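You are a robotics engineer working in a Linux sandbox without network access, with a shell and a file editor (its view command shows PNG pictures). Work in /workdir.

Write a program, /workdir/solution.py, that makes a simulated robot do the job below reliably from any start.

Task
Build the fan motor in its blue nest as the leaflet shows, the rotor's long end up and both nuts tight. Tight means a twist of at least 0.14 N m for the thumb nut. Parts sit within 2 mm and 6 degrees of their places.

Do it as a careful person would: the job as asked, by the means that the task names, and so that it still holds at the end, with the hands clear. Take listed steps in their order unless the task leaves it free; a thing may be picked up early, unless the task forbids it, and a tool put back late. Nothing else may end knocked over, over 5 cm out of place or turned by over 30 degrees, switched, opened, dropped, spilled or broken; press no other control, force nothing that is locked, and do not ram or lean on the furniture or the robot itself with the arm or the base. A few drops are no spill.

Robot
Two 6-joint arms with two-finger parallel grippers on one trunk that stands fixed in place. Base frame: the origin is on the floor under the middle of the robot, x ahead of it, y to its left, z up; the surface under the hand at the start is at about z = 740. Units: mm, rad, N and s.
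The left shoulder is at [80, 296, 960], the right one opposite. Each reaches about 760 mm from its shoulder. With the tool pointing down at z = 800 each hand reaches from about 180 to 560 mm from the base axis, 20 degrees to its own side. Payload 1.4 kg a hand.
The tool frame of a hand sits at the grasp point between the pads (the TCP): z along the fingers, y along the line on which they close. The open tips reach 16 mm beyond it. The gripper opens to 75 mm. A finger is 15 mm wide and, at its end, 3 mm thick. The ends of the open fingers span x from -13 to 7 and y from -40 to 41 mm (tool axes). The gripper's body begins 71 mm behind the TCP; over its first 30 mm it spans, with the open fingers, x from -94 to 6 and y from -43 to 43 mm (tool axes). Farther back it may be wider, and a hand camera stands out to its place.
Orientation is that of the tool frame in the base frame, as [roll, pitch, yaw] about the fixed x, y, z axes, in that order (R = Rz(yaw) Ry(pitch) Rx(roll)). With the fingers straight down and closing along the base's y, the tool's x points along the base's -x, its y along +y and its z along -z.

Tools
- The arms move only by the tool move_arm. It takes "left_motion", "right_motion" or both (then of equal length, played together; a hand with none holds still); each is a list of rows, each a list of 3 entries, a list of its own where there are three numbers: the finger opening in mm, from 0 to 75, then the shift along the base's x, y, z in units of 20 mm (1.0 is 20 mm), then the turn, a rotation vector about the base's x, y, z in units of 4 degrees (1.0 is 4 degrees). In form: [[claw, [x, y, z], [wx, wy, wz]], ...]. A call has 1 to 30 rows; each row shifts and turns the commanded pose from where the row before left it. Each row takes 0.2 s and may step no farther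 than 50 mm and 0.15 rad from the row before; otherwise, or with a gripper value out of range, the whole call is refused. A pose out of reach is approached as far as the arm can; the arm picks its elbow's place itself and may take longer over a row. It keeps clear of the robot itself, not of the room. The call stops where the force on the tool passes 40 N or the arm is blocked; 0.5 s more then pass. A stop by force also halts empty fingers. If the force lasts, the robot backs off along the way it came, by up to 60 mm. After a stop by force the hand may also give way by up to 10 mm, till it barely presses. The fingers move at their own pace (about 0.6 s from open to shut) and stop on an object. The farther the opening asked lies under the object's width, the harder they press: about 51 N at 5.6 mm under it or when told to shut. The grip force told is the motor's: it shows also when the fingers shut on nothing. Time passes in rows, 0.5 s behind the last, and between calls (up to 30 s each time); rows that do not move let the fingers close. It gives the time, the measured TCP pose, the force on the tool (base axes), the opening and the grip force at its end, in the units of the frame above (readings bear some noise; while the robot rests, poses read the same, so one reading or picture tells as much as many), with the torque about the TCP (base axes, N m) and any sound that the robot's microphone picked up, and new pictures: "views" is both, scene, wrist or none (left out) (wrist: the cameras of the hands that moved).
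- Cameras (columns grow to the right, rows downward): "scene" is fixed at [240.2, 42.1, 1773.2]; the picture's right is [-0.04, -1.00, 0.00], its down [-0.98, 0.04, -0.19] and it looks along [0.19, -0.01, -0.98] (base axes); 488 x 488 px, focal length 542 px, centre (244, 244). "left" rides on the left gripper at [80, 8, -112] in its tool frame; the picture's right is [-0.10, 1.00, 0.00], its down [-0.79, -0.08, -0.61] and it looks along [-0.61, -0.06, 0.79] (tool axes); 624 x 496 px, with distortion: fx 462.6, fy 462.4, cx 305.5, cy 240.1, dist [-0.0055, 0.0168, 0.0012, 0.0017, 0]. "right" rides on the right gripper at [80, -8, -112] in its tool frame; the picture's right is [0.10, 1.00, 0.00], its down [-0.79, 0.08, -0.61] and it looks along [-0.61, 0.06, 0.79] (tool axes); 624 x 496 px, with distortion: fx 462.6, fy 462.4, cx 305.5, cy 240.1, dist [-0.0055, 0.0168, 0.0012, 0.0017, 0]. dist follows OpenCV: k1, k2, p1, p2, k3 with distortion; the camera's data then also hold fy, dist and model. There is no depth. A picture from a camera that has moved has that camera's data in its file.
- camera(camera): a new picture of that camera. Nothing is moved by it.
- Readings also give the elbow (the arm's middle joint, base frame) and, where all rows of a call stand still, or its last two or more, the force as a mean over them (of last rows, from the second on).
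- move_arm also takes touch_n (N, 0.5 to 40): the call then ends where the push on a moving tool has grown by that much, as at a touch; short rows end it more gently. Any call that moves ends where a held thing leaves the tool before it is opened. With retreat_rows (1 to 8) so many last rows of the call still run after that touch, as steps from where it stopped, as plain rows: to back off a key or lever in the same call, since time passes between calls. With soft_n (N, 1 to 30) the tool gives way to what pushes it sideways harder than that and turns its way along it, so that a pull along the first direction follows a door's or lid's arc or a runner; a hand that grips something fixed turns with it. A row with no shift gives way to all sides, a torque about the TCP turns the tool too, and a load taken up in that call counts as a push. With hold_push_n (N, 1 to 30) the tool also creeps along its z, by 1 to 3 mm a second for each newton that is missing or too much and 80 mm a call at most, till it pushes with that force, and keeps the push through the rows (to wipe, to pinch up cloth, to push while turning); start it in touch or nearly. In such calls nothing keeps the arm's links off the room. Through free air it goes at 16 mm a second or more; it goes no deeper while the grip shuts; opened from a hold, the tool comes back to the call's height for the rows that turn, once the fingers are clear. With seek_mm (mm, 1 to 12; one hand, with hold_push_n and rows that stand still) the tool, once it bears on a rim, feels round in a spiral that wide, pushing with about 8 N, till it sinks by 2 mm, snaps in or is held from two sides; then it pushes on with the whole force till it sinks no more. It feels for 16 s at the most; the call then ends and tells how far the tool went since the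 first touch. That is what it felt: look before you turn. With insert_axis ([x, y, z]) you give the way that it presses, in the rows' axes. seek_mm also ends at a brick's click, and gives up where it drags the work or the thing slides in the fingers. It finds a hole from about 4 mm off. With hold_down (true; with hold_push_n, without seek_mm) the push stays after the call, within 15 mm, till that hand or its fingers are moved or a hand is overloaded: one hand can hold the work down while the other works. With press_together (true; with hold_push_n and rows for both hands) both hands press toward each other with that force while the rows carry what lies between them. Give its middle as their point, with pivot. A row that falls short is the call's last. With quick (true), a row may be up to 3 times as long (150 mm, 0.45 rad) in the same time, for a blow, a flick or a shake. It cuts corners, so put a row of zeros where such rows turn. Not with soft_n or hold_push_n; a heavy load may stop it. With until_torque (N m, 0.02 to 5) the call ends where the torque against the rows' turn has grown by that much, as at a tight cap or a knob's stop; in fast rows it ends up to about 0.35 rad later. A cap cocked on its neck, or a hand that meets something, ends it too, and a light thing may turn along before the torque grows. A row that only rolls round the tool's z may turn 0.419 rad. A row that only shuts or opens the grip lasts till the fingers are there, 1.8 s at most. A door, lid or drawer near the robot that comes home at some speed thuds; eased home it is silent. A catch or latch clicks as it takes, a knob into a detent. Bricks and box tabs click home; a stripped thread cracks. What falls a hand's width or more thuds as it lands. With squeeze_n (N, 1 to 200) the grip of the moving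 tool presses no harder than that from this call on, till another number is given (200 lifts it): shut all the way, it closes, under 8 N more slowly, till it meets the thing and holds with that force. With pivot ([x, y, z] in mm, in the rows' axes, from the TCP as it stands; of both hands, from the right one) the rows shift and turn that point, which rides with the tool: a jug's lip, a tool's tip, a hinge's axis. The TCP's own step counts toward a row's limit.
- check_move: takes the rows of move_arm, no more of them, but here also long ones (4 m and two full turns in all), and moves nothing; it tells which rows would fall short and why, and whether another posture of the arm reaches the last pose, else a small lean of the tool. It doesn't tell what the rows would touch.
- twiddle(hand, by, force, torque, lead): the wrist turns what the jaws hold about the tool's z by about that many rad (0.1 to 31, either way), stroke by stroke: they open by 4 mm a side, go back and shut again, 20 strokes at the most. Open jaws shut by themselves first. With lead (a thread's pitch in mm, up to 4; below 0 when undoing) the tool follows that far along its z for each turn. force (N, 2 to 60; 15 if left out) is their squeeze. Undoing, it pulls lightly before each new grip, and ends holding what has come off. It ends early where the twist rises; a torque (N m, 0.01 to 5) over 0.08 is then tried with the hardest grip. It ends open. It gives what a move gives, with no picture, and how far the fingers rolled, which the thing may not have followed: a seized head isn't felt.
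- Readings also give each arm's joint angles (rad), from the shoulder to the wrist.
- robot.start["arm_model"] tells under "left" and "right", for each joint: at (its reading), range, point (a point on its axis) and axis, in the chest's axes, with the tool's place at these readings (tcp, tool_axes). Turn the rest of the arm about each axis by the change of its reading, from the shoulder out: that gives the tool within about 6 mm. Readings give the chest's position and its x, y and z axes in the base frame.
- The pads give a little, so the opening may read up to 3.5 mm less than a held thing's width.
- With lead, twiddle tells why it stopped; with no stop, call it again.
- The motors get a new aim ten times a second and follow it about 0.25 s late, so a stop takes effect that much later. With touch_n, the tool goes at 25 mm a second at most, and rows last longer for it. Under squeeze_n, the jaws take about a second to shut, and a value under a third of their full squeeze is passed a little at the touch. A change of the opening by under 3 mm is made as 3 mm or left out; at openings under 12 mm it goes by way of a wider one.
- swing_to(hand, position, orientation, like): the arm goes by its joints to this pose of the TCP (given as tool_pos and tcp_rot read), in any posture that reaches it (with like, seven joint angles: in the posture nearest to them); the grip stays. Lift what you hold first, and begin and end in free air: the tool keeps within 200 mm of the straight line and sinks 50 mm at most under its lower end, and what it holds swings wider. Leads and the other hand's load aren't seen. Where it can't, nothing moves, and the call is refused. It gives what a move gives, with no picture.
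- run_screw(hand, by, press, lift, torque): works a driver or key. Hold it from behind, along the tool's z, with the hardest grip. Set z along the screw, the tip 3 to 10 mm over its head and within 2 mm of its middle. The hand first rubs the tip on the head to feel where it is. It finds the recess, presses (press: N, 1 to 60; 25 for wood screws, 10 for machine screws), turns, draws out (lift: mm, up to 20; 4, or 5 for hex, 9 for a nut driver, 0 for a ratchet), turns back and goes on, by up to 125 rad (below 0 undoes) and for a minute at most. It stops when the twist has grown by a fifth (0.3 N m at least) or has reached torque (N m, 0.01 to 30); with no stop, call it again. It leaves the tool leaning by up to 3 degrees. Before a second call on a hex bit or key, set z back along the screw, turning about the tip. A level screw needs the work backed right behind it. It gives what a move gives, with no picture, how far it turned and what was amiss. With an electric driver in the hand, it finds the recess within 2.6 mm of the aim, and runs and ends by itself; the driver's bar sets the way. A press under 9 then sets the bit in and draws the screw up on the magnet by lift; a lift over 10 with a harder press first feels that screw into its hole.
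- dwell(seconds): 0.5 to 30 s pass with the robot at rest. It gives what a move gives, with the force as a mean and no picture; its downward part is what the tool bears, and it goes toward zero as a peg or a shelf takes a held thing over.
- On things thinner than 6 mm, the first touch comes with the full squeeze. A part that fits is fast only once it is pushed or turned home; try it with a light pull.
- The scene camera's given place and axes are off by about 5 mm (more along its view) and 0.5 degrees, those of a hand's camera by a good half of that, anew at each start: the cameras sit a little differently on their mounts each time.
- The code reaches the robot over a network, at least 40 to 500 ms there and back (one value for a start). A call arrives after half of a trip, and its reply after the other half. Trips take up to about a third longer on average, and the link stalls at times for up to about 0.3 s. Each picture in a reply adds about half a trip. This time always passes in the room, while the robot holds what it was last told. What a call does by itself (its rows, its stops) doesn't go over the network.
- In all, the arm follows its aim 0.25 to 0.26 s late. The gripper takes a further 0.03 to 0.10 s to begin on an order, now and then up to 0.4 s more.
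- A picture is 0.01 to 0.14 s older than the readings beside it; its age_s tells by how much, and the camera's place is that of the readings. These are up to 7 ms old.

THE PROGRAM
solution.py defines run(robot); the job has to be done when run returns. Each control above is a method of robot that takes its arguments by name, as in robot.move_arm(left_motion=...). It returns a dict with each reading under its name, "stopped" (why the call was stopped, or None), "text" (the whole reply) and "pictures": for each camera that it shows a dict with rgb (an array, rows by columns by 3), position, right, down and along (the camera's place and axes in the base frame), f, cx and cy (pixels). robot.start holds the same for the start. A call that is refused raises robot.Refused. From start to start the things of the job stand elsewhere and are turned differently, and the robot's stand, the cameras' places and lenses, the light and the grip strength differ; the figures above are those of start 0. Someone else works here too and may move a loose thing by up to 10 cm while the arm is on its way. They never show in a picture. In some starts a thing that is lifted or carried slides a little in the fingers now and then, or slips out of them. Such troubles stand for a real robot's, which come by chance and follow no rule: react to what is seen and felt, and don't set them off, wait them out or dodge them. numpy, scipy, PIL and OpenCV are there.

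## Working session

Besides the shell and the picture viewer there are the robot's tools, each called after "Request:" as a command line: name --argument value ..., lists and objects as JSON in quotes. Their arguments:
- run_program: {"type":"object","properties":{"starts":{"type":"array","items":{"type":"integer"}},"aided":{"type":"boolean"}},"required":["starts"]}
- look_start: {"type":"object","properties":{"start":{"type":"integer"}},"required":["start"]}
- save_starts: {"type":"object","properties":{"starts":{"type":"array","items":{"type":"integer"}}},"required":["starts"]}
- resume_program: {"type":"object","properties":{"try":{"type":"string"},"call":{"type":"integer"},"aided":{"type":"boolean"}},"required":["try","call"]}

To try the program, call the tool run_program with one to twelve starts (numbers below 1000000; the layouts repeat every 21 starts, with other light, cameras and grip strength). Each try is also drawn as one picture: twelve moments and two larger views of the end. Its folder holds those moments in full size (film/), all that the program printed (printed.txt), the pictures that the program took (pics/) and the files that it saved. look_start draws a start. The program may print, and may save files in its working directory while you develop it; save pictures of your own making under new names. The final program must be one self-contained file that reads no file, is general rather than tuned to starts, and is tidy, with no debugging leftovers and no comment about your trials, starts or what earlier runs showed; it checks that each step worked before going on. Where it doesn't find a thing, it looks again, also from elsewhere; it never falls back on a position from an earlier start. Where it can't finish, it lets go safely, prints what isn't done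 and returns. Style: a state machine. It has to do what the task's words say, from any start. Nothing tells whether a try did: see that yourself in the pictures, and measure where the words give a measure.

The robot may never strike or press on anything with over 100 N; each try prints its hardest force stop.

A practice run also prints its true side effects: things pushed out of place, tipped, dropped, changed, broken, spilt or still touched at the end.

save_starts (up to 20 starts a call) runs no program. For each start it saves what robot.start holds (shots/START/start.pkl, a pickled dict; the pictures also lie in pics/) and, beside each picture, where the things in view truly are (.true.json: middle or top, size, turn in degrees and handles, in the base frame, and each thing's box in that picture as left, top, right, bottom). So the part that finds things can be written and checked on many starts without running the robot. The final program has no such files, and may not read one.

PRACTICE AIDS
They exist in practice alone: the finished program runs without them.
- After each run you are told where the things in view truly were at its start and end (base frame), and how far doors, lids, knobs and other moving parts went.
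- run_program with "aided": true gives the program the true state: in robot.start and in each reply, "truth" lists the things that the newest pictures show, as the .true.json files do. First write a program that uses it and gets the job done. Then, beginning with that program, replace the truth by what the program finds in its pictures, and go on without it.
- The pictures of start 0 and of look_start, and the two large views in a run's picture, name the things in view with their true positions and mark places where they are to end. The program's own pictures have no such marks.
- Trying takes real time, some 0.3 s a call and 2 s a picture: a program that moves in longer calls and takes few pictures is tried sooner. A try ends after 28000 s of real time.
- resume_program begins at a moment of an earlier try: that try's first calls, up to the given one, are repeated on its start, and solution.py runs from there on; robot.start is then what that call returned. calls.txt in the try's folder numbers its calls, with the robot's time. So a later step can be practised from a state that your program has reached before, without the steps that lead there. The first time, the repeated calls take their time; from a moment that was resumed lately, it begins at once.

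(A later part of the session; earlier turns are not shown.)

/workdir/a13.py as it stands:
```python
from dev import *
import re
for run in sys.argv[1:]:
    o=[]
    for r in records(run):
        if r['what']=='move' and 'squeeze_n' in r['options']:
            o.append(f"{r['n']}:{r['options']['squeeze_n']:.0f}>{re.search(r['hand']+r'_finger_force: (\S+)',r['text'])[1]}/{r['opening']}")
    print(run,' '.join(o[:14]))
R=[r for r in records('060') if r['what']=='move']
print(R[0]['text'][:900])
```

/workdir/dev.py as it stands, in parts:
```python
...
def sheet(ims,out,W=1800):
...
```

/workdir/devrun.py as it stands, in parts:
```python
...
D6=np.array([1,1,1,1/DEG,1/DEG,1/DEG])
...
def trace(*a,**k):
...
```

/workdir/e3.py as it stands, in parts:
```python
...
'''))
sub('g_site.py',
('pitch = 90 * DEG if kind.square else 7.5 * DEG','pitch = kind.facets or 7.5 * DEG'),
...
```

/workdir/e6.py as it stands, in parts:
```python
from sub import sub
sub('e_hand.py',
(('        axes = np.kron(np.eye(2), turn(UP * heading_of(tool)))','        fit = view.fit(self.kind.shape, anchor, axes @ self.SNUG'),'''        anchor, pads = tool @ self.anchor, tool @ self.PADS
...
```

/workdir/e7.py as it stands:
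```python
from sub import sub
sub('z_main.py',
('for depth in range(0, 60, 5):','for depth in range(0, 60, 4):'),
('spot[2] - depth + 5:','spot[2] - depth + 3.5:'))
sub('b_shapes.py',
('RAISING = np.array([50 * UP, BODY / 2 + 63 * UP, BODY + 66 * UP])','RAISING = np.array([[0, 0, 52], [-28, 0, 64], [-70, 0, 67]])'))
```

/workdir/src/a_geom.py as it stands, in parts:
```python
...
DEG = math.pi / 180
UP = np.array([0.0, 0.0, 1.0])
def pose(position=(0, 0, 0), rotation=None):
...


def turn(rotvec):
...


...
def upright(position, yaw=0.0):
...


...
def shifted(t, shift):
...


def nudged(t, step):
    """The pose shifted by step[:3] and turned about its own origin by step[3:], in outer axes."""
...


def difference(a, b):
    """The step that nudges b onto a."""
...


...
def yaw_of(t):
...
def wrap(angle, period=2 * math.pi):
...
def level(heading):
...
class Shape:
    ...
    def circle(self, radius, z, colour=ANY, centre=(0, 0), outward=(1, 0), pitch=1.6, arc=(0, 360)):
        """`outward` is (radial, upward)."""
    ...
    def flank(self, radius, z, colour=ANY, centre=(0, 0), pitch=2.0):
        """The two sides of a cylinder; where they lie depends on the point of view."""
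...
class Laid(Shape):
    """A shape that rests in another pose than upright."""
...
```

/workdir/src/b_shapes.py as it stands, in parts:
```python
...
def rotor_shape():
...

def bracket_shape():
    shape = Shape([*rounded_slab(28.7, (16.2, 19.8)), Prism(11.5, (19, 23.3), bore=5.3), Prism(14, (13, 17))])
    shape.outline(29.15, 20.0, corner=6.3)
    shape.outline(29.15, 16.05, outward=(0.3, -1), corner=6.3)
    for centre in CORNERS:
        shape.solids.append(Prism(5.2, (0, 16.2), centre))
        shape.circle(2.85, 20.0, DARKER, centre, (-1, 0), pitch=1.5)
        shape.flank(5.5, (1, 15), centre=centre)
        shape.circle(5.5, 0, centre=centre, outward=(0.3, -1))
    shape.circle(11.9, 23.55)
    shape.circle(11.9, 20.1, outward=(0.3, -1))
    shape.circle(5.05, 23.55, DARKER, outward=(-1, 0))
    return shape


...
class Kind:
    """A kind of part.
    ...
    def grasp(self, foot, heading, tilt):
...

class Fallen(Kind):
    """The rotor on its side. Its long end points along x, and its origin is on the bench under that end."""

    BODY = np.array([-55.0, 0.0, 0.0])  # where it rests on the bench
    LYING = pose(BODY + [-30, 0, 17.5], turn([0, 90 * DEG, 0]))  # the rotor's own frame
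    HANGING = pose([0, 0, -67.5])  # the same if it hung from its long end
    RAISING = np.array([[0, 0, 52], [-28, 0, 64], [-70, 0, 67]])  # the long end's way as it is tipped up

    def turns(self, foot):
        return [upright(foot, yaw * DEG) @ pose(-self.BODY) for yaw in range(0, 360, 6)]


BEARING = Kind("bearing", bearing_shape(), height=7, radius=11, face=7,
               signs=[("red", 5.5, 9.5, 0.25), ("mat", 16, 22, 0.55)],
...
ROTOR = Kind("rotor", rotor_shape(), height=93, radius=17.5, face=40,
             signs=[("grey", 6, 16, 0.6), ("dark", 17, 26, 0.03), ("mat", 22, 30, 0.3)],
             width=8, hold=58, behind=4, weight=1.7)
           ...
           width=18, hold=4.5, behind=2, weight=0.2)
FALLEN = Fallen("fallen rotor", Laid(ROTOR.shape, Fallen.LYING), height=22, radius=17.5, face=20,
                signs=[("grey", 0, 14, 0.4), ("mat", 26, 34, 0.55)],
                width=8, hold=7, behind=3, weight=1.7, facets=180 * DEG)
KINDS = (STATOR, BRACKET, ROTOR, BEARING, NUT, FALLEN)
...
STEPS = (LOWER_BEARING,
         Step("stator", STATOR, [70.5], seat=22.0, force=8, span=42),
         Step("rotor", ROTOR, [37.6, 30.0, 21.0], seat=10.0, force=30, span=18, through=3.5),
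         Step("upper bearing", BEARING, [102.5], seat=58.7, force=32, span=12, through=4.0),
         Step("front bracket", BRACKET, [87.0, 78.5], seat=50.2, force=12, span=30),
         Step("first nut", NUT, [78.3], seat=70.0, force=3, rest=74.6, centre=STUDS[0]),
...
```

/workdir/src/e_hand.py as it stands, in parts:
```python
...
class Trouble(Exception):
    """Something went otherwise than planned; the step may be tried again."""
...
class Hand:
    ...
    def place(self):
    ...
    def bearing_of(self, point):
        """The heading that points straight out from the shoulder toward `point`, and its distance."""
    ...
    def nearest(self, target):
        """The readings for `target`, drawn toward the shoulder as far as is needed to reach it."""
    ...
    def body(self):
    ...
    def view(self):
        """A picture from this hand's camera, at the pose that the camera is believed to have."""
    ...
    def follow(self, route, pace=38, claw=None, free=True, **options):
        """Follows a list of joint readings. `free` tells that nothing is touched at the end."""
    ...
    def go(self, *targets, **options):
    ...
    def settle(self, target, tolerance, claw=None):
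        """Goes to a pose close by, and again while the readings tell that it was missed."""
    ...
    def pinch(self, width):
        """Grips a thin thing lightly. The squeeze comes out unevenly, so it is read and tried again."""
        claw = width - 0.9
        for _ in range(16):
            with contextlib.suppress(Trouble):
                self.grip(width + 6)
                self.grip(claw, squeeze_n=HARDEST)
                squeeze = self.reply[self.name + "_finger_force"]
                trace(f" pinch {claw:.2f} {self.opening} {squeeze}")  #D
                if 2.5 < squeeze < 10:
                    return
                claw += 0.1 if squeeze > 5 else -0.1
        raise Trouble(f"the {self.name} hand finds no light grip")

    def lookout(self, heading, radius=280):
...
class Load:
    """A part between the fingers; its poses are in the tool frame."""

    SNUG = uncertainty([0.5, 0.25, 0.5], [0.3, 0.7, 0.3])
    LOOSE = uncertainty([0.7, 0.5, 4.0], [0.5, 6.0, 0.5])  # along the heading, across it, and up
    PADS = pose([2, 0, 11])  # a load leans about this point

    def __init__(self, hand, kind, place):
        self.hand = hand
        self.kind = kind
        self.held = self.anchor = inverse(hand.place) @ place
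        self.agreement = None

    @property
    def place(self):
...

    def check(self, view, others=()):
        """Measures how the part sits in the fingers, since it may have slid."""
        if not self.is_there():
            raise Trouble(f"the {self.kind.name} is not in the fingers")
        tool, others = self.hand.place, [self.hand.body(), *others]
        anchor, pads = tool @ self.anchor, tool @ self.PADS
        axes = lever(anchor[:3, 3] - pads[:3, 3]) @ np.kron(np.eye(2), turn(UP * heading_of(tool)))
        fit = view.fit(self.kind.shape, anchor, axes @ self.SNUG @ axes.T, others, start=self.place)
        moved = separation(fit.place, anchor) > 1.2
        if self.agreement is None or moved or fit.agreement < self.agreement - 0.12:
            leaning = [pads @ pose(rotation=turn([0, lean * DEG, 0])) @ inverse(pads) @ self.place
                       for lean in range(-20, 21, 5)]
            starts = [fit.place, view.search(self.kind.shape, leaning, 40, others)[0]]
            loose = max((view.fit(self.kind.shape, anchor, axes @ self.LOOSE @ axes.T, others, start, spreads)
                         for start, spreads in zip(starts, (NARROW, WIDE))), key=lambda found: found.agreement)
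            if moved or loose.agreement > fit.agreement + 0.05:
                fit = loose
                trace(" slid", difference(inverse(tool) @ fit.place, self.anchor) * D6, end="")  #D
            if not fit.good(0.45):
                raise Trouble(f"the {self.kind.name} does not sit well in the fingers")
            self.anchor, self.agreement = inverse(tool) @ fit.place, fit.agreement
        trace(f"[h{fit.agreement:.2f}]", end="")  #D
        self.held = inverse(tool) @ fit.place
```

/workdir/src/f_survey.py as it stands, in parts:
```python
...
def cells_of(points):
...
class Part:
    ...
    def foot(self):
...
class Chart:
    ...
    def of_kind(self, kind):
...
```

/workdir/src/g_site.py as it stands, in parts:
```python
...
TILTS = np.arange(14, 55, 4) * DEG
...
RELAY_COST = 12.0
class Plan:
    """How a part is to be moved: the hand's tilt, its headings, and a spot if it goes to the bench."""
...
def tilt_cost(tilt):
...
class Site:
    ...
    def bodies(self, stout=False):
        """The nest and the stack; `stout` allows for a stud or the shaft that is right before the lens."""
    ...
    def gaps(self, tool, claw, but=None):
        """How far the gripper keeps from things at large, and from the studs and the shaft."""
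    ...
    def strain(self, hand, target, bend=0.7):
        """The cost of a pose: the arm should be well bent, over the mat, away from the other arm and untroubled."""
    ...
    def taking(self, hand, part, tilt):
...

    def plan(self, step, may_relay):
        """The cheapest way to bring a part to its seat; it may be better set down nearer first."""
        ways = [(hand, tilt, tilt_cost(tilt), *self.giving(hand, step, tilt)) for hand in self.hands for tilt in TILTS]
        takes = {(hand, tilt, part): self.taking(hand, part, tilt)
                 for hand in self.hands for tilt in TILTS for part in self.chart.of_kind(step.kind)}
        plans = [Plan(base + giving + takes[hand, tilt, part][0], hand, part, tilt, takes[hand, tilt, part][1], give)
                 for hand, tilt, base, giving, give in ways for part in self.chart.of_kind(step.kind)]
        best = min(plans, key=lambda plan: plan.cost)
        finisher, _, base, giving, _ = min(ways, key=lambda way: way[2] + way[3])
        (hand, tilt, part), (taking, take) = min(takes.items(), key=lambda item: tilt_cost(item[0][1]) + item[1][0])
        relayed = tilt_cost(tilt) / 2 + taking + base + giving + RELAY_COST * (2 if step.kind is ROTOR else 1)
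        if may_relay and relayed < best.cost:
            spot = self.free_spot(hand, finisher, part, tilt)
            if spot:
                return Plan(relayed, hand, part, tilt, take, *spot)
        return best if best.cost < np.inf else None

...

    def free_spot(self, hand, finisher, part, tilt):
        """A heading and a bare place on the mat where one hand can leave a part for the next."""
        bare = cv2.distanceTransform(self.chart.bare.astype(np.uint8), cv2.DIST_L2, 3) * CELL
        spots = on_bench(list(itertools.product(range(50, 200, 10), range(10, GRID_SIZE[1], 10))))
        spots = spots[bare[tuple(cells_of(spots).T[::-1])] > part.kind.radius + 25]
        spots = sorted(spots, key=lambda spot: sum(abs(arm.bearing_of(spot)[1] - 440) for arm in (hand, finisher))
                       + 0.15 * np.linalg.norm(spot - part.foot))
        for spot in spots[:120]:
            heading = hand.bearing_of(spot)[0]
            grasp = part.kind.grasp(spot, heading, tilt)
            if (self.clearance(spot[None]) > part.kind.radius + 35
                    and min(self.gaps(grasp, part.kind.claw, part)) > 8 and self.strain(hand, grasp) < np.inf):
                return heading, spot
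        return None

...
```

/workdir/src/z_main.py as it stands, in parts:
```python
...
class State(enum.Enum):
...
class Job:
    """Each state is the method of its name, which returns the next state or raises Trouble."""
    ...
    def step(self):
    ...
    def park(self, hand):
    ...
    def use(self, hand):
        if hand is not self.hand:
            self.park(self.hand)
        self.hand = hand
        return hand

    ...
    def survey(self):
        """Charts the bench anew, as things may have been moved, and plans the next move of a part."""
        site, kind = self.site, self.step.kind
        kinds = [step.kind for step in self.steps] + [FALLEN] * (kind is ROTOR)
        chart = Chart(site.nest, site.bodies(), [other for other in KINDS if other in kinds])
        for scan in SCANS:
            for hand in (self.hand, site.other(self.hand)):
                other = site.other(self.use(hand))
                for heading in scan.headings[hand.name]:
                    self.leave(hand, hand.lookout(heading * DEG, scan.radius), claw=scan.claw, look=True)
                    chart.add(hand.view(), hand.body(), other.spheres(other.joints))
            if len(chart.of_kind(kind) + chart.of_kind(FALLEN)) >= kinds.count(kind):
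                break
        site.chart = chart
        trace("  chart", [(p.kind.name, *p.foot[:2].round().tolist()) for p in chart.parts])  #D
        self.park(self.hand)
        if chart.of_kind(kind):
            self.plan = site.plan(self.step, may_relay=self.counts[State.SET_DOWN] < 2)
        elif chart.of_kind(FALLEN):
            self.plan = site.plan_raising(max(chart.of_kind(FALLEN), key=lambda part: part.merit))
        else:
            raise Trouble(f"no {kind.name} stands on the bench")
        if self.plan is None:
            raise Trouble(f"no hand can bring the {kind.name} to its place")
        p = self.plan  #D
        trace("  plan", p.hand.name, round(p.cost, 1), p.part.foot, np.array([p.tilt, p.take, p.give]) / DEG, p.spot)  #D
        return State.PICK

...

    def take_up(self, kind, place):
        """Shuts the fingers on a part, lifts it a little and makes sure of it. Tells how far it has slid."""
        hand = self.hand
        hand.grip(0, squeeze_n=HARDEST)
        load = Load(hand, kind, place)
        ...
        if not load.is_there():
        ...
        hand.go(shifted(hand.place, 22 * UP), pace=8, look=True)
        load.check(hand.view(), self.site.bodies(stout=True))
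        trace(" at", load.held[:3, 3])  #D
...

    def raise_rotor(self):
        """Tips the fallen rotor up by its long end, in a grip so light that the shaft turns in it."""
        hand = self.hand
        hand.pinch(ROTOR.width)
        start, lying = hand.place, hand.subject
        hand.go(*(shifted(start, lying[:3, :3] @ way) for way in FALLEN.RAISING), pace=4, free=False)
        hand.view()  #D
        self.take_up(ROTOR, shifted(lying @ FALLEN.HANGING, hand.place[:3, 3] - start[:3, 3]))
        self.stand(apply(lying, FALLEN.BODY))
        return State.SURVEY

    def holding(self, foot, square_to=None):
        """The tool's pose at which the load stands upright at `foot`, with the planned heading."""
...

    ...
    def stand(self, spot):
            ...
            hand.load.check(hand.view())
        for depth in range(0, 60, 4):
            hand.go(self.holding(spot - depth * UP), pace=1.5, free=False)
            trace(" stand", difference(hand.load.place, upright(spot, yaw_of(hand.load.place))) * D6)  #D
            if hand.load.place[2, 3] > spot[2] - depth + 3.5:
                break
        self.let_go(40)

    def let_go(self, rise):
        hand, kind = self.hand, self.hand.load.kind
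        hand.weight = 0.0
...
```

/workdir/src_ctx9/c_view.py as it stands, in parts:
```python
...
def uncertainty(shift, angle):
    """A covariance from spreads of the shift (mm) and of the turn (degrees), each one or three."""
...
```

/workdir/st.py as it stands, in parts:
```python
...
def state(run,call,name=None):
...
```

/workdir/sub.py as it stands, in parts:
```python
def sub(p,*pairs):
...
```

```bash
cd /workdir && grep -h -E "slid|stand|pinch|plan" runs/065_start22/log.txt | tr -s ' ' | cut -c1-110 | head -48; echo; grep -h "pinch" runs/065_start24/log.txt | tr -d '\n' | sed 's/ pinch/|/g'; echo; grep -E "plan|TROUB|see" runs/065_start21/log.txt | tail -9| tr -s ' ' | cut -c1-130;  grep -E "plan|TROUB|see" runs/065_start25/log.txt | sed -n 6,24p | tr -s ' ' | cut -c1-130
```

```text
 plan left 0.6 [415.45 252.31 739.99] [ 18. -7.5 -15. ] None
 plan left 7.8 [353.94 314.69 740. ] [ 18. -49.16 -49.16] [389.91 273.08 739.97]
 pinch 7.10 8.2 0.1
 pinch 7.00 7.4 8.6
 slid [-35.93 0.31 -2.31 0.49 -23.55 0.76][h0.53] at [-12.1 0.31 85.4 ]
[h0.49] stand [ 3.85 -0.89 4.74 -0.24 -0.54 0. ]
 plan left 0.9 [396.92 270.13 739.99] [ 18. -7.5 -15. ] None
 plan left 2.5 [478.73 292.45 740. ] [18. 15.37 15.37] [425.7 277.87 740.02]
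 pinch 7.10 7.2 46.1
 pinch 7.20 7.4 7.2
 slid [ 5.1 0.03 0.1 0.38 3.31 -0.23][h0.87] at [35.33 0.03 87.34]
[h0.87] stand [-2.23 0.36 -0.24 0.06 0.33 -0. ]
 stand [ 0.36 0.31 -0.83 0.05 -0.14 0. ]
 stand [ 6.2 1.36 -1.72 0.29 -1.21 -0. ]
 plan left 2.2 [515.76 302.55 740. ] [18. 14.7 14.7] [462.56 288.6 740. ]
 pinch 7.10 7.4 6.9
 slid [11.94 -0.1 -3.54 -0.17 7.91 0.26][h0.90] at [39.99 -0.1 82.16]
[h0.93] stand [-0.19 0. -0.24 -0.01 0.06 -0. ]
 stand [ 1.05 0.12 -0.64 0.03 -0.17 -0. ]
 stand [ 6.26 1.12 -1.24 0.28 -1.1 -0. ]
 plan left 0.8 [462.44 287.12 739.99] [ 18. 0. -15.] None
 plan left 6.9 [388.71 337.23 740. ] [ 18. -39.22 -39.22] [431.32 302.45 739.98]
 pinch 7.10 8.0 0.1
 pinch 7.00 7.2 45.2
 pinch 7.10 7.8 6.6
 slid [12.19 -0.67 -0.67 0.44 8.28 -0.35][h0.47] at [36.89 -0.67 86.8 ]
[h0.51] stand [ 0.67 -0.38 0.49 -0.01 -0.04 0. ]
 stand [ 0.76 0.46 -4. 0.02 -0.15 0. ]
 stand [ 1.54 0.06 -5.07 0. -0.27 0. ]
 stand [ 4.38 -0.47 -5.23 -0.1 -0.8 0. ]
 plan left 8.5 [362.82 371.58 740. ] [ 18. -43.35 -43.35] [402.81 333.82 739.98]
 pinch 7.10 7.4 1.5
 pinch 7.00 7.2 48.2
 pinch 7.10 7.4 6.8
 slid [-11.29 0.34 1.93 0.3 -6.66 0.14][h0.79] at [11.68 0.34 89.09]
 slid [ 1.07 -0.33 -0.54 0.55 1.47 -0.18][h0.88] stand [ 1.23 0.08 1.05 0.26 -0.12 -0. ]
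 stand [ 0.71 0.79 -0.53 0.2 -0.04 -0. ]
 stand [ 1.62 0.28 -0.93 0.13 -0.22 0. ]
 plan left 0.9 [403.86 332.08 739.99] [ 18. 7.5 -15. ] None
 plan left 3.0 [318.94 347.79 740. ] [18. -9.65 -9.65] [373.16 338.57 739.97]
 pinch 7.10 7.4 6.0
 slid [ 6.4 -0.05 -3.53 0.11 5.45 -0.07][h0.87] at [30.89 -0.05 84.32]
[h0.91] stand [-1.12 0.06 0.2 0.01 0.31 0. ]
 stand [ 3.78 -0.63 0.02 -0.14 -0.69 -0. ]
 plan left 0.6 [372.9 338.15 739.98] [ 18. 7.5 -15. ] None

| 7.10 8.0 0.1| 7.00 7.3 7.4| 7.10 7.3 5.4| 7.10 7.3 6.2| 7.10 7.0 0.0| 7.00 5.9 0.1| 6.90 6.3 0.0| 6.80 6.6 0.0| 6.70 7.0 0.0| 6.60 5.9 0.0| 6.50 6.3 0.0| 6.40 6.3 0.1| 6.30 6.6 0.0| 6.20 5.6 0.1| 6.10 7.0 0.0| 6.00 5.9 0.1| 5.90 5.9 0.1| 5.80 5.6 0.1| 5.70 5.2 0.1| 5.60 6.3 0.0| 7.10 7.3 0.0| 7.00 6.3 0.1| 6.90 7.0 0.0| 6.80 7.7 0.1| 6.70 7.3 0.1| 6.60 6.6 0.0| 6.50 5.6 0.0| 6.40 7.3 0.0| 6.30 6.3 0.1| 6.20 7.0 0.0| 6.10 5.9 0.1| 6.00 5.6 0.1| 5.90 4.9 0.1| 5.80 5.9 0.1| 5.70 5.9 0.1| 5.60 6.3 0.2| 7.10 7.7 6.0
TROUBLE INSERT a pose is out of the left arm's reach
 plan left 22.5 [612.66 218.25 740.01] [ 34. -39.49 -39.49] [655.11 183.27 740.02]
 see 0.79 [-0.86 -4.49 1.88 -0.15 -0.22 0.73] miss [-12.65 13.64 47.44 0.27 -0. 0.29]
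 see 0.69 [ 0.03 -0. -0.57 -0.04 0. 0.07] miss [-0.32 2.02 17.4 0.08 -0.47 -0.11]
 see 0.71 [ 0.31 0.18 0.14 -0.03 -0.02 -0.06] miss [ 2.32 -0.36 6.67 -0.08 -0.79 -0.03]
 see 0.75 [ 0.08 0.1 -0.1 -0.02 0. -0.02] miss [-0.43 0.09 0.83 0.04 -0.07 0.08]
TROUBLE RAISE_ROTOR a pose is out of the left arm's reach
TROUBLE SET_DOWN a pose is out of the left arm's reach
TROUBLE SET_DOWN a pose is out of the left arm's reach
 plan left 131.9 [579.33 60.45 740. ] [ 42. -13.76 -13.76] [632.75 47.37 740. ]
 see 0.78 [ 5.37 -1.19 -0.09 -0.02 -0.06 -0.02] miss [-19.48 4.47 47.96 -0.28 -0.19 -0.22]
 see 0.82 [ 0.77 0.83 0.71 -0.03 -0.06 -0.09] miss [-6.28 -1.6 14.29 -0.02 0.23 -0.22]
(!) see 0.74 [ 0.28 -2.39 -0.67 -0.08 -0.24 -0.06] miss [-2.19 -1.56 2.8 0.12 0.41 -0.16]
 see 0.74 [ 0.08 -0.12 -0.61 0.02 -0.02 0.02] miss [-0.69 0.04 2.01 0.12 0.16 -0.11]
 see 0.74 [-0.03 -0.3 -0.27 -0. -0.01 0.02] miss [-0.69 -0.16 2.32 0.04 0.14 -0.07]
 see 0.69 [-0.28 -0.18 -0.65 0.01 0.05 -0.03] miss [ 1.87 -1.01 1.85 -0.23 -0.48 -0.05]
 see 0.68 [-0.09 -0.12 -0.17 0. 0.02 -0.04] miss [ 2.04 -0.92 2.34 -0.25 -0.46 0.03]
TROUBLE PICK the fingers do not get round the fallen rotor
 plan left 141.0 [578.66 62.6 740. ] [ 42. -13.75 -13.75] [632.08 49.53 739.99]
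 see 0.72 [ 5.2 -4.22 -0.28 -0.01 -0.02 -0.16] miss [-12.89 5.43 48.07 -0.35 -1.18 0.36]
 see 0.78 [ 0.39 -0.46 0.71 -0.01 -0.05 -0.07] miss [-2.18 -0.32 16.72 -0.23 -0.37 -0.06]
 see 0.73 [-0.17 -0.36 -0.19 -0. -0.04 -0.02] miss [ 2.21 -2.1 4.23 -0.37 -0.67 -0.01]
 see 0.71 [-0.05 0.03 -0.68 0.01 0.03 0.01] miss [ 0.89 -0.45 1.64 -0.05 -0.24 0.01]
 see 0.72 [-0.04 -0.13 -0.24 -0. -0. 0. ] miss [ 1.04 -0.71 2.08 -0.1 -0.25 -0.03]
 see 0.72 [ 0.09 0.2 -0.05 -0. -0. 0.03] miss [ 1.14 -0.38 2.29 -0.12 -0.25 0.08]
 see 0.71 [-0.02 -0.14 -0.09 -0. 0. 0. ] miss [ 0.94 -0.69 2.27 -0.13 -0.22 -0. ]
TROUBLE PICK the fingers do not get round the fallen rotor
 plan left 151.1 [578.1 60.94 740. ] [ 42. -13.86 -13.86] [631.5 47.76 739.99]
```

```bash
cd /workdir && cat > e8.py <<'EOF'
from sub import sub
sub('b_shapes.py',
('def bracket_shape():','''def fallen_shape():
    """The rotor on its side. Its long end points along x, and the origin is on the bench under that end."""
    shape = rotor_shape()
    shape.flank(3.9, (51, 91), pitch=0.8)
    return Laid(shape, pose([-85, 0, 17.5], turn([0, 90 * DEG, 0])))


def bracket_shape():'''),
(('class Fallen(Kind):','BEARING = Kind('),'''class Fallen(Kind):
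    """The rotor on its side; the signs are those of its body."""

    def turns(self, foot):
        return [upright(foot + 55 * level(yaw), yaw) for yaw in np.arange(0, 360, 4) * DEG]


'''),
('Laid(ROTOR.shape, Fallen.LYING)','fallen_shape()'),
('hold=7, behind=3','hold=9, behind=3'))
sub('e_hand.py',
('''    PADS = pose''','''    SWUNG = uncertainty([4.0, 0.5, 4.0], [0.5, 15.0, 0.5])
    PADS = pose'''),
('def check(self, view, others=()):','def check(self, view, others=(), play=LOOSE):'),
('axes @ self.LOOSE @ axes.T','axes @ play @ axes.T'),
('range(-20, 21, 5)','range(-30, 31, 5)'),
('''                if 2.5 < squeeze < 10:
                    return
''','''                if 2.5 < squeeze < 10:
                    return
                if self.opening < width - 1.5:
                    break
'''))
sub('g_site.py',
(('    def plan(self','    def free_spot'),'''    def plan(self, step, parts, may_relay):
        """The cheapest way to bring one of the parts to its seat; it may have to be set down elsewhere first."""
        ways = [(hand, tilt, tilt_cost(tilt), *self.giving(hand, step, tilt)) for hand in self.hands for tilt in TILTS]
        takes = {(hand, tilt, part): self.taking(hand, part, tilt)
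                 for hand, tilt, part in itertools.product(self.hands, TILTS, parts)}
        plans = [Plan(base + giving + takes[hand, tilt, part][0], hand, part, tilt, takes[hand, tilt, part][1], give)
                 for hand, tilt, base, giving, give in ways for part in parts if part.kind is step.kind]
        finisher, _, base, giving, _ = min(ways, key=lambda way: way[2] + way[3])
        (hand, tilt, part), (taking, take) = min(takes.items(), key=lambda item: tilt_cost(item[0][1]) + item[1][0])
        relayed = tilt_cost(tilt) / 2 + taking + base + giving + RELAY_COST * (2 if step.kind is ROTOR else 1)
        if all(may_relay and relayed < plan.cost for plan in plans):
            spot = self.free_spot(hand, finisher, part, tilt)
            plans += [Plan(relayed, hand, part, tilt, take, *spot)] if spot else []
        return min((plan for plan in plans if plan.cost < np.inf), key=lambda plan: plan.cost, default=None)

'''))
sub('z_main.py',
(('        self.park(self.hand)\n        if chart.of_kind(kind):','        if self.plan is None:'),'''        parts = chart.of_kind(kind) or chart.of_kind(FALLEN)
        if not parts:
            raise Trouble(f"no {kind.name} is to be seen on the bench")
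        self.park(self.hand)
        self.plan = site.plan(self.step, parts, may_relay=self.counts[State.SET_DOWN] < 2)
'''),
('def take_up(self, kind, place):','def take_up(self, kind, place, play=Load.LOOSE):'),
('load.check(hand.view(), self.site.bodies(stout=True))','load.check(hand.view(), self.site.bodies(stout=True), play)'),
(('    def raise_rotor','    def holding'),'''    def raise_rotor(self):
        """Lifts the fallen rotor by its long end, in a grip so light that it swings down and hangs."""
        hand = self.hand
        hand.pinch(ROTOR.width)
        hand.follow([hand.nearest(shifted(hand.place, height * UP)) for height in (30, 60, 95)], pace=4, free=False)
        hanging = upright((hand.place @ Load.PADS)[:3, 3] - (ROTOR.height - 10) * UP)
        self.take_up(ROTOR, hanging, Load.SWUNG)
        return State.SET_DOWN

'''),
(('        for depth in range(0, 60, 4):','        self.let_go(40)'),'''        for depth in range(0, 60, 4):
            hand.go(self.holding(spot - depth * UP), pace=1.5, free=False)
            trace(" stand", difference(hand.load.place, upright(spot, yaw_of(hand.load.place))) * D6)  #D
            height = hand.load.place[2, 3] - spot[2]
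            if height > 5 - depth:
                break
        hand.settle(self.holding(spot + (height + 0.5) * UP), 1.2)
        trace(" stood", difference(hand.load.place, upright(spot, yaw_of(hand.load.place))) * D6)  #D
'''))
EOF
python e8.py; cat > x9.py <<'EOF'
# topples the rotor, to practise standing it up
import random
def _T(self,w):
    r=self.robot.camera(camera=self.hand.name)
    print(w,*[(*map(int,t['centre'][:2]),t.get('tilt')) for t in r.get('truth') or [] if t['name']=='rotor'],end=' ')
def _insert(self):
    hand=self.hand;self.cycles=getattr(self,'cycles',0)+1
    if self.cycles>3: _lg(self,40);return State.END
    for k in range(20):
        try: hand.go(nudged(hand.place,np.r_[0,0,-16,level(random.uniform(0,6.3))*10*DEG]),pace=6,free=False);break
        except Trouble: pass
    _lg(self,40);self.counts.clear();self.site.mishaps.clear();print('\n@%d tip'%self.robot.n,end=' ')
    return State.SURVEY
Job.insert=_insert
_sd=Job.set_down
Job.set_down=lambda self:_sd(self) if self.plan.part.kind is FALLEN else _insert(self)
_init=Job.__init__
def init(self,robot):
    _init(self,robot);self.steps=list(STEPS[2:])+[STEPS[1]]
Job.__init__=init
_lg=Job.let_go
def _let(self,rise):
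    _T(self,'b');_lg(self,rise);_T(self,'a')
Job.let_go=_let
_rc=Job.recover
def _rec_(self):
    print('<<%d %s>>'%(self.robot.n,self.trouble[:50]),end=' ');return _rc(self)
Job.recover=_rec_
TROUBLES=3
EOF
python build.py dev x9.py
```

```text
(no output)
```

Request:
run_program --starts '[21,22,23,24,25,26,28,33]' --aided true

```text
start 21: the program ran to its end; ended at 285 s after 124 calls; force stops 0; side effects: mo rotor is still touched; picture: runs/066_start21/film.png
truly, at the start (base frame, mm): ball bearing middle [375.0, 290.0, 743.0], turned 59.0 degrees; ball bearing middle [471.0, 242.0, 743.0], turned 153.0 degrees; wound stator middle [564.0, 305.0, 758.0], turned -24.0 degrees; rotor middle [667.0, 159.0, 786.0], turned -28.0 degrees; front motor bracket middle [454.0, -231.0, 752.0], turned 71.0 degrees; thumb nut middle [640.0, 85.0, 746.0], turned -143.0 degrees; thumb nut middle [513.0, -36.0, 746.0], turned 20.0 degrees; rear motor bracket middle [535.0, 90.0, 783.0], turned -90.0 degrees
truly, at the end (base frame, mm): ball bearing middle [375.0, 290.0, 743.0], turned 59.0 degrees; ball bearing middle [471.0, 242.0, 743.0], turned 153.0 degrees; wound stator middle [564.0, 305.0, 758.0], turned -24.0 degrees; rotor middle [284.0, -11.0, 815.0], turned 4.0 degrees; front motor bracket middle [454.0, -231.0, 752.0], turned 71.0 degrees; thumb nut middle [640.0, 85.0, 746.0], turned -143.0 degrees; thumb nut middle [513.0, -36.0, 746.0], turned 20.0 degrees; rear motor bracket middle [535.0, 90.0, 783.0], turned -90.0 degrees

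@33 tip b (429, 77, 1) a (429, 77, 0) 
@80 tip <<112 a pose is out of the right arm's reach>> <<115 a pose is out of the right arm's reach>> <<118 a pose is out of the right arm's reach>> Not done: rotor, upper bearing, front bracket, first nut, second nut, stator. Last trouble: a pose is out of the right arm's reach.
<<121 a pose is out of the right arm's reach>> The right hand stays where it is: a pose is out of the right arm's reach.

start 22: the program ran to its end; ended at 225 s after 66 calls; force stops 0; side effects: none; picture: runs/066_start22/film.png
truly, at the start (base frame, mm): ball bearing middle [447.0, 117.0, 743.0], turned 10.0 degrees; ball bearing middle [554.0, 414.0, 743.0], turned 34.0 degrees; wound stator middle [650.0, 172.0, 758.0], turned -180.0 degrees; rotor middle [419.0, 237.0, 786.0], turned -60.0 degrees; front motor bracket middle [553.0, -96.0, 752.0], turned 109.0 degrees; thumb nut middle [331.0, 111.0, 746.0], turned -154.0 degrees; thumb nut middle [543.0, -180.0, 746.0], turned -48.0 degrees; rear motor bracket middle [535.0, 190.0, 783.0], turned -90.0 degrees
truly, at the end (base frame, mm): ball bearing middle [447.0, 117.0, 743.0], turned 10.0 degrees; ball bearing middle [554.0, 414.0, 743.0], turned 34.0 degrees; wound stator middle [650.0, 172.0, 758.0], turned -180.0 degrees; rotor middle [469.0, 237.0, 758.0], turned -90.0 degrees; front motor bracket middle [553.0, -96.0, 752.0], turned 109.0 degrees; thumb nut middle [331.0, 111.0, 746.0], turned -154.0 degrees; thumb nut middle [543.0, -180.0, 746.0], turned -48.0 degrees; rear motor bracket middle [535.0, 190.0, 783.0], turned -90.0 degrees

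@31 tip <<37 no hand can bring the rotor to its place>> <<46 no hand can bring the rotor to its place>> <<55 no hand can bring the rotor to its place>> Not done: rotor, upper bearing, front bracket, first nut, second nut, stator. Last trouble: no hand can bring the rotor to its place.
<<64 no hand can bring the rotor to its place>>

start 23: the program ran to its end; ended at 450 s after 189 calls; force stops 0; side effects: mo rotor is still touched; picture: runs/066_start23/film.png
truly, at the start (base frame, mm): ball bearing middle [653.0, -1.0, 743.0], turned -92.0 degrees; ball bearing middle [451.0, 244.0, 743.0], turned 97.0 degrees; wound stator middle [550.0, 179.0, 758.0], turned 141.0 degrees; rotor middle [651.0, 152.0, 786.0], turned 0.0 degrees; front motor bracket middle [400.0, -45.0, 752.0], turned 44.0 degrees; thumb nut middle [461.0, 170.0, 746.0], turned -140.0 degrees; thumb nut middle [542.0, -231.0, 746.0], turned 5.0 degrees; rear motor bracket middle [535.0, 40.0, 783.0], turned -90.0 degrees
truly, at the end (base frame, mm): ball bearing middle [653.0, -1.0, 743.0], turned -92.0 degrees; ball bearing middle [451.0, 244.0, 743.0], turned 97.0 degrees; wound stator middle [550.0, 179.0, 758.0], turned 141.0 degrees; rotor middle [465.0, 313.0, 812.0], turned 47.0 degrees; front motor bracket middle [400.0, -45.0, 752.0], turned 44.0 degrees; thumb nut middle [461.0, 170.0, 746.0], turned -140.0 degrees; thumb nut middle [542.0, -231.0, 746.0], turned 5.0 degrees; rear motor bracket middle [535.0, 40.0, 783.0], turned -90.0 degrees; motor leaflet middle [789.0, 18.0, 873.0], turned -90.0 degrees

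@35 tip b (496, 294, 5) a (548, 307, 90) <<71 the fallen rotor is no longer where it was>> b (494, 353, 6) a (547, 361, 90) <<106 the fallen rotor is no longer where it was>> b (477, 430, 2) a (476, 430, 1) 
@151 tip <<177 a pose is out of the left arm's reach>> <<180 a pose is out of the left arm's reach>> <<183 a pose is out of the left arm's reach>> Not done: rotor, upper bearing, front bracket, first nut, second nut, stator. Last trouble: a pose is out of the left arm's reach.
<<186 a pose is out of the left arm's reach>> The left hand stays where it is: a pose is out of the left arm's reach.

start 24: the program ran to its end; ended at 687 s after 222 calls; force stops 0; side effects: none; picture: runs/066_start24/film.png
truly, at the start (base frame, mm): ball bearing middle [472.0, 294.0, 743.0], turned -137.0 degrees; ball bearing middle [496.0, -4.0, 743.0], turned 70.0 degrees; wound stator middle [631.0, 168.0, 758.0], turned -161.0 degrees; rotor middle [515.0, -62.0, 786.0], turned -133.0 degrees; front motor bracket middle [390.0, -64.0, 752.0], turned 76.0 degrees; thumb nut middle [582.0, 289.0, 746.0], turned -27.0 degrees; thumb nut middle [424.0, 184.0, 746.0], turned -149.0 degrees; rear motor bracket middle [535.0, 140.0, 783.0], turned -90.0 degrees
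truly, at the end (base frame, mm): ball bearing middle [472.0, 294.0, 743.0], turned -137.0 degrees; ball bearing middle [496.0, -4.0, 743.0], turned 70.0 degrees; wound stator middle [631.0, 168.0, 758.0], turned -161.0 degrees; rotor middle [460.0, 19.0, 758.0], turned 34.0 degrees; front motor bracket middle [390.0, -64.0, 752.0], turned 76.0 degrees; thumb nut middle [582.0, 289.0, 746.0], turned -27.0 degrees; thumb nut middle [424.0, 184.0, 746.0], turned -149.0 degrees; rear motor bracket middle [535.0, 140.0, 783.0], turned -90.0 degrees

@31 tip b (406, 31, 4) a (403, 29, 0) 
@84 tip b (429, 55, 1) a (429, 55, 0) solution.py:1388: RuntimeWarning: overflow encountered in multiply
  self.room = cv2.distanceTransform(1 - clutter, cv2.DIST_L2, 3) * CELL

@128 tip <<149 no rotor is to be seen on the bench>> <<172 no rotor is to be seen on the bench>> <<196 no rotor is to be seen on the bench>> Not done: rotor, upper bearing, front bracket, first nut, second nut, stator. Last trouble: no rotor is to be seen on the bench.
<<219 no rotor is to be seen on the bench>>

start 25: the program ran to its end; ended at 334 s after 104 calls; force stops 0; side effects: none; picture: runs/066_start25/film.png
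truly, at the start (base frame, mm): ball bearing middle [394.0, -120.0, 743.0], turned -128.0 degrees; ball bearing middle [458.0, 155.0, 743.0], turned -105.0 degrees; wound stator middle [564.0, 141.0, 758.0], turned 31.0 degrees; rotor middle [668.0, 31.0, 786.0], turned 56.0 degrees; front motor bracket middle [362.0, -219.0, 752.0], turned 57.0 degrees; thumb nut middle [449.0, -50.0, 746.0], turned -62.0 degrees; thumb nut middle [336.0, -56.0, 746.0], turned -129.0 degrees; rear motor bracket middle [535.0, -10.0, 783.0], turned -90.0 degrees
truly, at the end (base frame, mm): ball bearing middle [394.0, -120.0, 743.0], turned -128.0 degrees; ball bearing middle [458.0, 155.0, 743.0], turned -105.0 degrees; wound stator middle [564.0, 141.0, 758.0], turned 31.0 degrees; rotor middle [696.0, 38.0, 766.0], turned 81.0 degrees; front motor bracket middle [362.0, -219.0, 752.0], turned 57.0 degrees; thumb nut middle [449.0, -50.0, 746.0], turned -62.0 degrees; thumb nut middle [336.0, -56.0, 746.0], turned -129.0 degrees; rear motor bracket middle [535.0, -10.0, 783.0], turned -90.0 degrees
<<30 a pose is out of the left arm's reach>> <<54 no rotor is to be seen on the bench>> <<77 no rotor is to be seen on the bench>> Not done: rotor, upper bearing, front bracket, first nut, second nut, stator. Last trouble: no rotor is to be seen on the bench.
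<<101 no rotor is to be seen on the bench>>

start 26: the program ran to its end; ended at 304 s after 110 calls; force stops 0; side effects: none; picture: runs/066_start26/film.png
truly, at the start (base frame, mm): ball bearing middle [431.0, -84.0, 743.0], turned 134.0 degrees; ball bearing middle [648.0, 218.0, 743.0], turned 31.0 degrees; wound stator middle [393.0, 3.0, 758.0], turned -178.0 degrees; rotor middle [619.0, 61.0, 786.0], turned 45.0 degrees; front motor bracket middle [424.0, -304.0, 752.0], turned -109.0 degrees; thumb nut middle [655.0, -30.0, 746.0], turned -157.0 degrees; thumb nut middle [518.0, -383.0, 746.0], turned 24.0 degrees; rear motor bracket middle [535.0, -10.0, 783.0], turned -90.0 degrees
truly, at the end (base frame, mm): ball bearing middle [431.0, -84.0, 743.0], turned 134.0 degrees; ball bearing middle [648.0, 218.0, 743.0], turned 31.0 degrees; wound stator middle [393.0, 3.0, 758.0], turned -178.0 degrees; rotor middle [358.0, -53.0, 758.0], turned -82.0 degrees; front motor bracket middle [424.0, -304.0, 752.0], turned -109.0 degrees; thumb nut middle [655.0, -30.0, 746.0], turned -157.0 degrees; thumb nut middle [518.0, -383.0, 746.0], turned 24.0 degrees; rear motor bracket middle [535.0, -10.0, 783.0], turned -90.0 degrees

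@31 tip b (315, -66, 5) a (313, -63, 0) 
@75 tip <<81 no hand can bring the rotor to its place>> <<90 no hand can bring the rotor to its place>> <<99 no hand can bring the rotor to its place>> Not done: rotor, upper bearing, front bracket, first nut, second nut, stator. Last trouble: no hand can bring the rotor to its place.
<<108 no hand can bring the rotor to its place>>

start 28: the program ran to its end; ended at 370 s after 105 calls; force stops 0; side effects: none; picture: runs/066_start28/film.png
truly, at the start (base frame, mm): ball bearing middle [628.0, -36.0, 743.0], turned 79.0 degrees; ball bearing middle [508.0, 285.0, 743.0], turned 90.0 degrees; wound stator middle [552.0, 144.0, 758.0], turned 84.0 degrees; rotor middle [653.0, -165.0, 786.0], turned -140.0 degrees; front motor bracket middle [458.0, -261.0, 752.0], turned 138.0 degrees; thumb nut middle [485.0, 122.0, 746.0], turned -124.0 degrees; thumb nut middle [435.0, -109.0, 746.0], turned 109.0 degrees; rear motor bracket middle [535.0, -10.0, 783.0], turned -90.0 degrees
truly, at the end (base frame, mm): ball bearing middle [628.0, -36.0, 743.0], turned 79.0 degrees; ball bearing middle [508.0, 285.0, 743.0], turned 90.0 degrees; wound stator middle [552.0, 144.0, 758.0], turned 84.0 degrees; rotor middle [675.0, -126.0, 758.0], turned 158.0 degrees; front motor bracket middle [458.0, -261.0, 752.0], turned 138.0 degrees; thumb nut middle [485.0, 122.0, 746.0], turned -124.0 degrees; thumb nut middle [435.0, -109.0, 746.0], turned 109.0 degrees; rear motor bracket middle [535.0, -10.0, 783.0], turned -90.0 degrees

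@31 tip <<52 no hand can bring the rotor to its place>> <<70 no hand can bring the rotor to its place>> <<87 no hand can bring the rotor to its place>> Not done: rotor, upper bearing, front bracket, first nut, second nut, stator. Last trouble: no hand can bring the rotor to its place.
<<104 no hand can bring the rotor to its place>>

start 33: the program ran to its end; ended at 525 s after 233 calls; force stops 0; side effects: mo rotor is still touched; picture: runs/066_start33/film.png
truly, at the start (base frame, mm): ball bearing middle [523.0, -116.0, 743.0], turned -78.0 degrees; ball bearing middle [310.0, 13.0, 743.0], turned 24.0 degrees; wound stator middle [588.0, 111.0, 758.0], turned 162.0 degrees; rotor middle [507.0, -344.0, 786.0], turned 135.0 degrees; front motor bracket middle [355.0, -60.0, 752.0], turned -50.0 degrees; thumb nut middle [404.0, 43.0, 746.0], turned 129.0 degrees; thumb nut middle [380.0, -211.0, 746.0], turned 22.0 degrees; rear motor bracket middle [535.0, -10.0, 783.0], turned -90.0 degrees
truly, at the end (base frame, mm): ball bearing middle [523.0, -116.0, 743.0], turned -78.0 degrees; ball bearing middle [310.0, 13.0, 743.0], turned 24.0 degrees; wound stator middle [588.0, 111.0, 758.0], turned 162.0 degrees; rotor middle [424.0, -461.0, 814.0], turned 79.0 degrees; front motor bracket middle [355.0, -60.0, 752.0], turned -50.0 degrees; thumb nut middle [404.0, 43.0, 746.0], turned 129.0 degrees; thumb nut middle [380.0, -211.0, 746.0], turned 22.0 degrees

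@31 tip b (493, -254, 1) a (493, -255, 0) 
@74 tip b (496, -316, 6) a (549, -318, 90) b (495, -256, 7) a (548, -252, 90) b (497, -316, 0) a (497, -316, 0) 
@188 tip <<202 stopped in row 25 (right hand): the held thing lef>> <<224 a pose is out of the right arm's reach>> <<227 a pose is out of the right arm's reach>> Not done: rotor, upper bearing, front bracket, first nut, second nut, stator. Last trouble: a pose is out of the right arm's reach.
<<230 a pose is out of the right arm's reach>> The right hand stays where it is: a pose is out of the right arm's reach.
```

```bash
cd /workdir && for r in 33 23; do grep -h -E "slid|stand|stood|plan|TROUB" runs/066_start$r/log.txt | tr -s ' ' | cut -c1-110 | sed -n 2,26p; echo; done; grep -h -E "slid|plan|pinch" runs/066_start21/log.txt | tr -s ' ' | cut -c1-110 | tail -5
```

```text
 plan right 32.8 [ 431.93 -302.03 739.99] [ 18. -34.38 5.21] [ 500. -260. 740.]
 slid [-36.95 0.79 4.2 0.14 -24.86 1.11][h0.74] at [-10.55 0.79 94.91]
[h0.72] stand [ 1.05 1.12 1.64 0.11 -0.16 -0. ]
 stand [ 0.6 0.76 0.54 -0.01 -0.14 -0. ]
 stand [ 0.39 1.03 0.08 0.07 -0.21 -0. ]
 stood [ 0.39 1.03 0.08 0.07 -0.21 -0. ]
 plan right 4.1 [ 495.48 -256.19 740. ] [22. 7.5 31.68] None
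 plan right 33.3 [ 548.32 -199.63 740. ] [18. 47.65 -2.59] [ 500. -320. 740.]
 slid [22.94 -0.24 -4.76 -0.29 16.84 1.02][h0.80] at [48.73 -0.24 85.41]
[h0.88] stand [-0.51 1.14 0.1 0.09 0.12 0. ]
 stand [ 2.75 0.5 -0.33 0.06 -0.42 0. ]
 stand [ 7.67 0.3 -0.92 0. -1.44 0.01]
 stood [ 1.05 -0.41 -0.24 -0.17 -0.22 0. ]
 plan right 28.0 [ 591.51 -319.17 740. ] [18. -1.3 5.21] [ 500. -260. 740.]
 slid [ 39.4 -0.15 -25.93 0.07 32.82 -0.01][h0.76] at [64.48 -0.15 64.71]
[h0.87] stand [-1.88 0.74 -0.59 0.05 0.11 -0. ]
 stand [ 1.73 0.51 -1.01 0.14 -0.49 0. ]
 stand [ 6.75 0.94 -1.6 0.21 -1.42 0. ]
 stood [ 1.06 0.19 -0.82 0.02 -0.18 -0. ]
 plan right 27.9 [ 586.62 -247.26 740. ] [18. 5.54 -2.59] [ 500. -320. 740.]
 slid [12.11 -0.04 2.21 0.22 8.49 -0.22][h0.90] at [37.71 -0.04 93.17]
[h0.87] stand [-1.05 0.08 0.61 -0. 0.04 0. ]
 stand [-0.99 0.21 0.01 -0. 0.04 0. ]
 stand [-1.13 0.16 -0.25 -0.01 0.02 0. ]
 stood [-1.13 0.16 -0.25 -0.01 0.02 0. ]

 slid [ 1.83 -0.4 0.73 -0.05 0.31 0.09][h0.82] at [33.3 -0.4 66.04]
 plan left 43.9 [605.66 229.61 739.99] [ 34. -65.76 0. ] [500. 300. 740.]
 slid [-19.58 0.83 14.55 0.32 -16.76 0.64][h0.79] at [28.47 0.83 94.98]
[h0.85] stand [-1.37 0.55 -0.48 0.07 0.29 -0. ]
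 stand [ 1. 0.34 -0.62 0.07 -0.14 -0. ]
 stand [ 6.56 0.2 -1.34 0.07 -1.24 -0.01]
 stood [ 0.72 0.17 -0.96 0.03 -0.2 -0. ]
 plan left 32.1 [587.63 321.69 739.99] [18. 14.21 7.77] [500. 360. 740.]
TROUBLE PICK the fallen rotor is no longer where it was
 plan left 39.4 [588.4 321.4 739.99] [26. 14.01 7.77] [500. 360. 740.]
 slid [21.17 -0.33 -5.76 0.06 15.09 0.36][h0.90] at [56.76 -0.33 80.59]
[h0.92] stand [-0.86 0.69 0.77 0.16 -0.07 0. ]
 stand [ 2.29 0.95 0.56 0.18 -0.59 0. ]
 stand [ 7.85 1.32 0.25 0.32 -1.74 0.01]
 stood [-0.67 0.17 1.01 0.31 -0.1 0. ]
 plan left 29.2 [474.45 346.43 740. ] [18. 11.52 18.44] [480. 440. 740.]
TROUBLE PICK the fallen rotor is no longer where it was
 plan left 29.5 [586.4 372.35 740. ] [22. 7.35 18.44] [480. 440. 740.]
 slid [20.97 -0.25 -9.6 0.07 16.16 0.19][h0.91] at [52.89 -0.25 82.04]
[h0.90] stand [-4.29 -1.8 1.22 -0.19 0.78 0. ]
 stand [-1.19 -0.99 1.41 -0.01 0.02 0. ]
 stood [-1.19 -0.99 1.41 -0.01 0.02 0. ]
 plan left 4.9 [478.72 436.12 740. ] [ 26. 15. -30.11] None
 plan left 31.1 [397.5 393.91 740. ] [18. 33.17 2.61] [500. 320. 740.]
 slid [-37.98 0.02 3.48 -0. -24.73 -0.08][h0.81] at [-12.51 0.02 94.1 ]

 plan left 0.5 [441.16 79.06 739.99] [ 18. -30. -21.31] None
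 plan right 30.7 [351.34 68.63 739.99] [18. 10.25 43.16] [380. 0. 740.]
 pinch 7.10 7.8 0.2
 pinch 7.00 7.4 7.4
 slid [-47.66 -0.12 2.96 0.44 -31.33 1.09][h0.72] at [-21.88 -0.12 93.47]
```

```bash
cd /workdir && python a13.py 066_start33 066_start23 2>&1 | head -2 | cut -c1-400; cat > a14.py <<'EOF'
from st import *
ims=[]
for run,call in (('066_start22',37),('066_start26',81),('066_start28',52)):
    job=state(run,call,'RECOVER');site=job.site;ch=site.chart;ch.room=ch.room.astype(float)
    for part in ch.of_kind(FALLEN):
        print(run,part.foot,yaw_of(part.place)/DEG,part.merit)
        for h in job.hands:
            b,d=h.bearing_of(part.foot);hd=b+wrap(yaw_of(part.place)-b,math.pi)
            print('  ',h.name,round(d),round((hd-b)/DEG),[(t,round(min(site.strain(h,FALLEN.grasp(part.foot,hd,t*DEG)),99)),round(site.gaps(FALLEN.grasp(part.foot,hd,t*DEG),28.,part)[0])) for t in (0,14,26,38,50)])
        c=cells_of(part.foot[None])[0];im=np.dstack([ch.bare*255,(ch.room<1)*255,(ch.room<1)*255]).astype(np.uint8);cv2.circle(im,tuple(map(int,c)),1,(0,0,255),-1)
        ims.append(cv2.resize(im[c[1]-60:c[1]+60,max(0,c[0]-60):c[0]+60],None,fx=3,fy=3))
for run in ('066_start22','066_start26','066_start28','066_start24'):
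    f=sorted(glob.glob(f'runs/{run}/film/*.png'))[-1];ims.append(cv2.resize(cv2.imread(f),(440,330)))
sheet(ims,'tmp/a.png',1500)
EOF
python a14.py
```

```text
066_start33 26:200>57.2/6.8 44:200>6.3/7.4 46:200>57.4/6.7 69:200>57.4/7.0 89:200>44.9/7.0 91:200>41.9/7.0 93:200>0.1/8.2 95:200>0.1/8.2 97:200>7.6/7.4 99:200>7.0/7.4 125:200>1.7/7.6 127:200>43.8/7.0 129:200>7.3/7.6 131:200>7.0/7.4
066_start23 30:200>52.3/7.0 50:200>5.9/7.6 52:200>5.0/7.4 85:200>6.3/7.6 87:200>5.9/7.4 122:200>4.7/7.4 124:200>52.8/6.8 146:200>52.1/7.0 173:200>5.9/7.4 175:200>5.8/7.4
066_start22 [504.23 253.67 739.99] -0.19600926479299546 0.39035216679688917
   left 447 6 [(0, 0, -8), (14, 0, -8), (26, 0, -9), (38, 0, -9), (50, 0, -8)]
   right 710 -51 [(0, 99, -8), (14, 99, -8), (26, 99, -9), (38, 99, -9), (50, 99, -8)]
066_start26 [404.38 -43.74 739.99] 8.58850624426286 0.3934399954543768
   left 487 54 [(0, 10, -9), (14, 0, -9), (26, 0, -9), (38, 0, -8), (50, 0, -8)]
   right 429 -28 [(0, 0, -9), (14, 0, -9), (26, 0, -9), (38, 0, -8), (50, 0, -8)]
066_start28 [ 652.59 -201.15  740.  ] -96.59897547962736 0.042672153654382816
   left 776 -56 [(0, 99, 17), (14, 99, 15), (26, 99, 13), (38, 99, 11), (50, 99, 6)]
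   right 601 74 [(0, 99, 12), (14, 99, 14), (26, 99, 15), (38, 99, 15), (50, 99, 15)]
```

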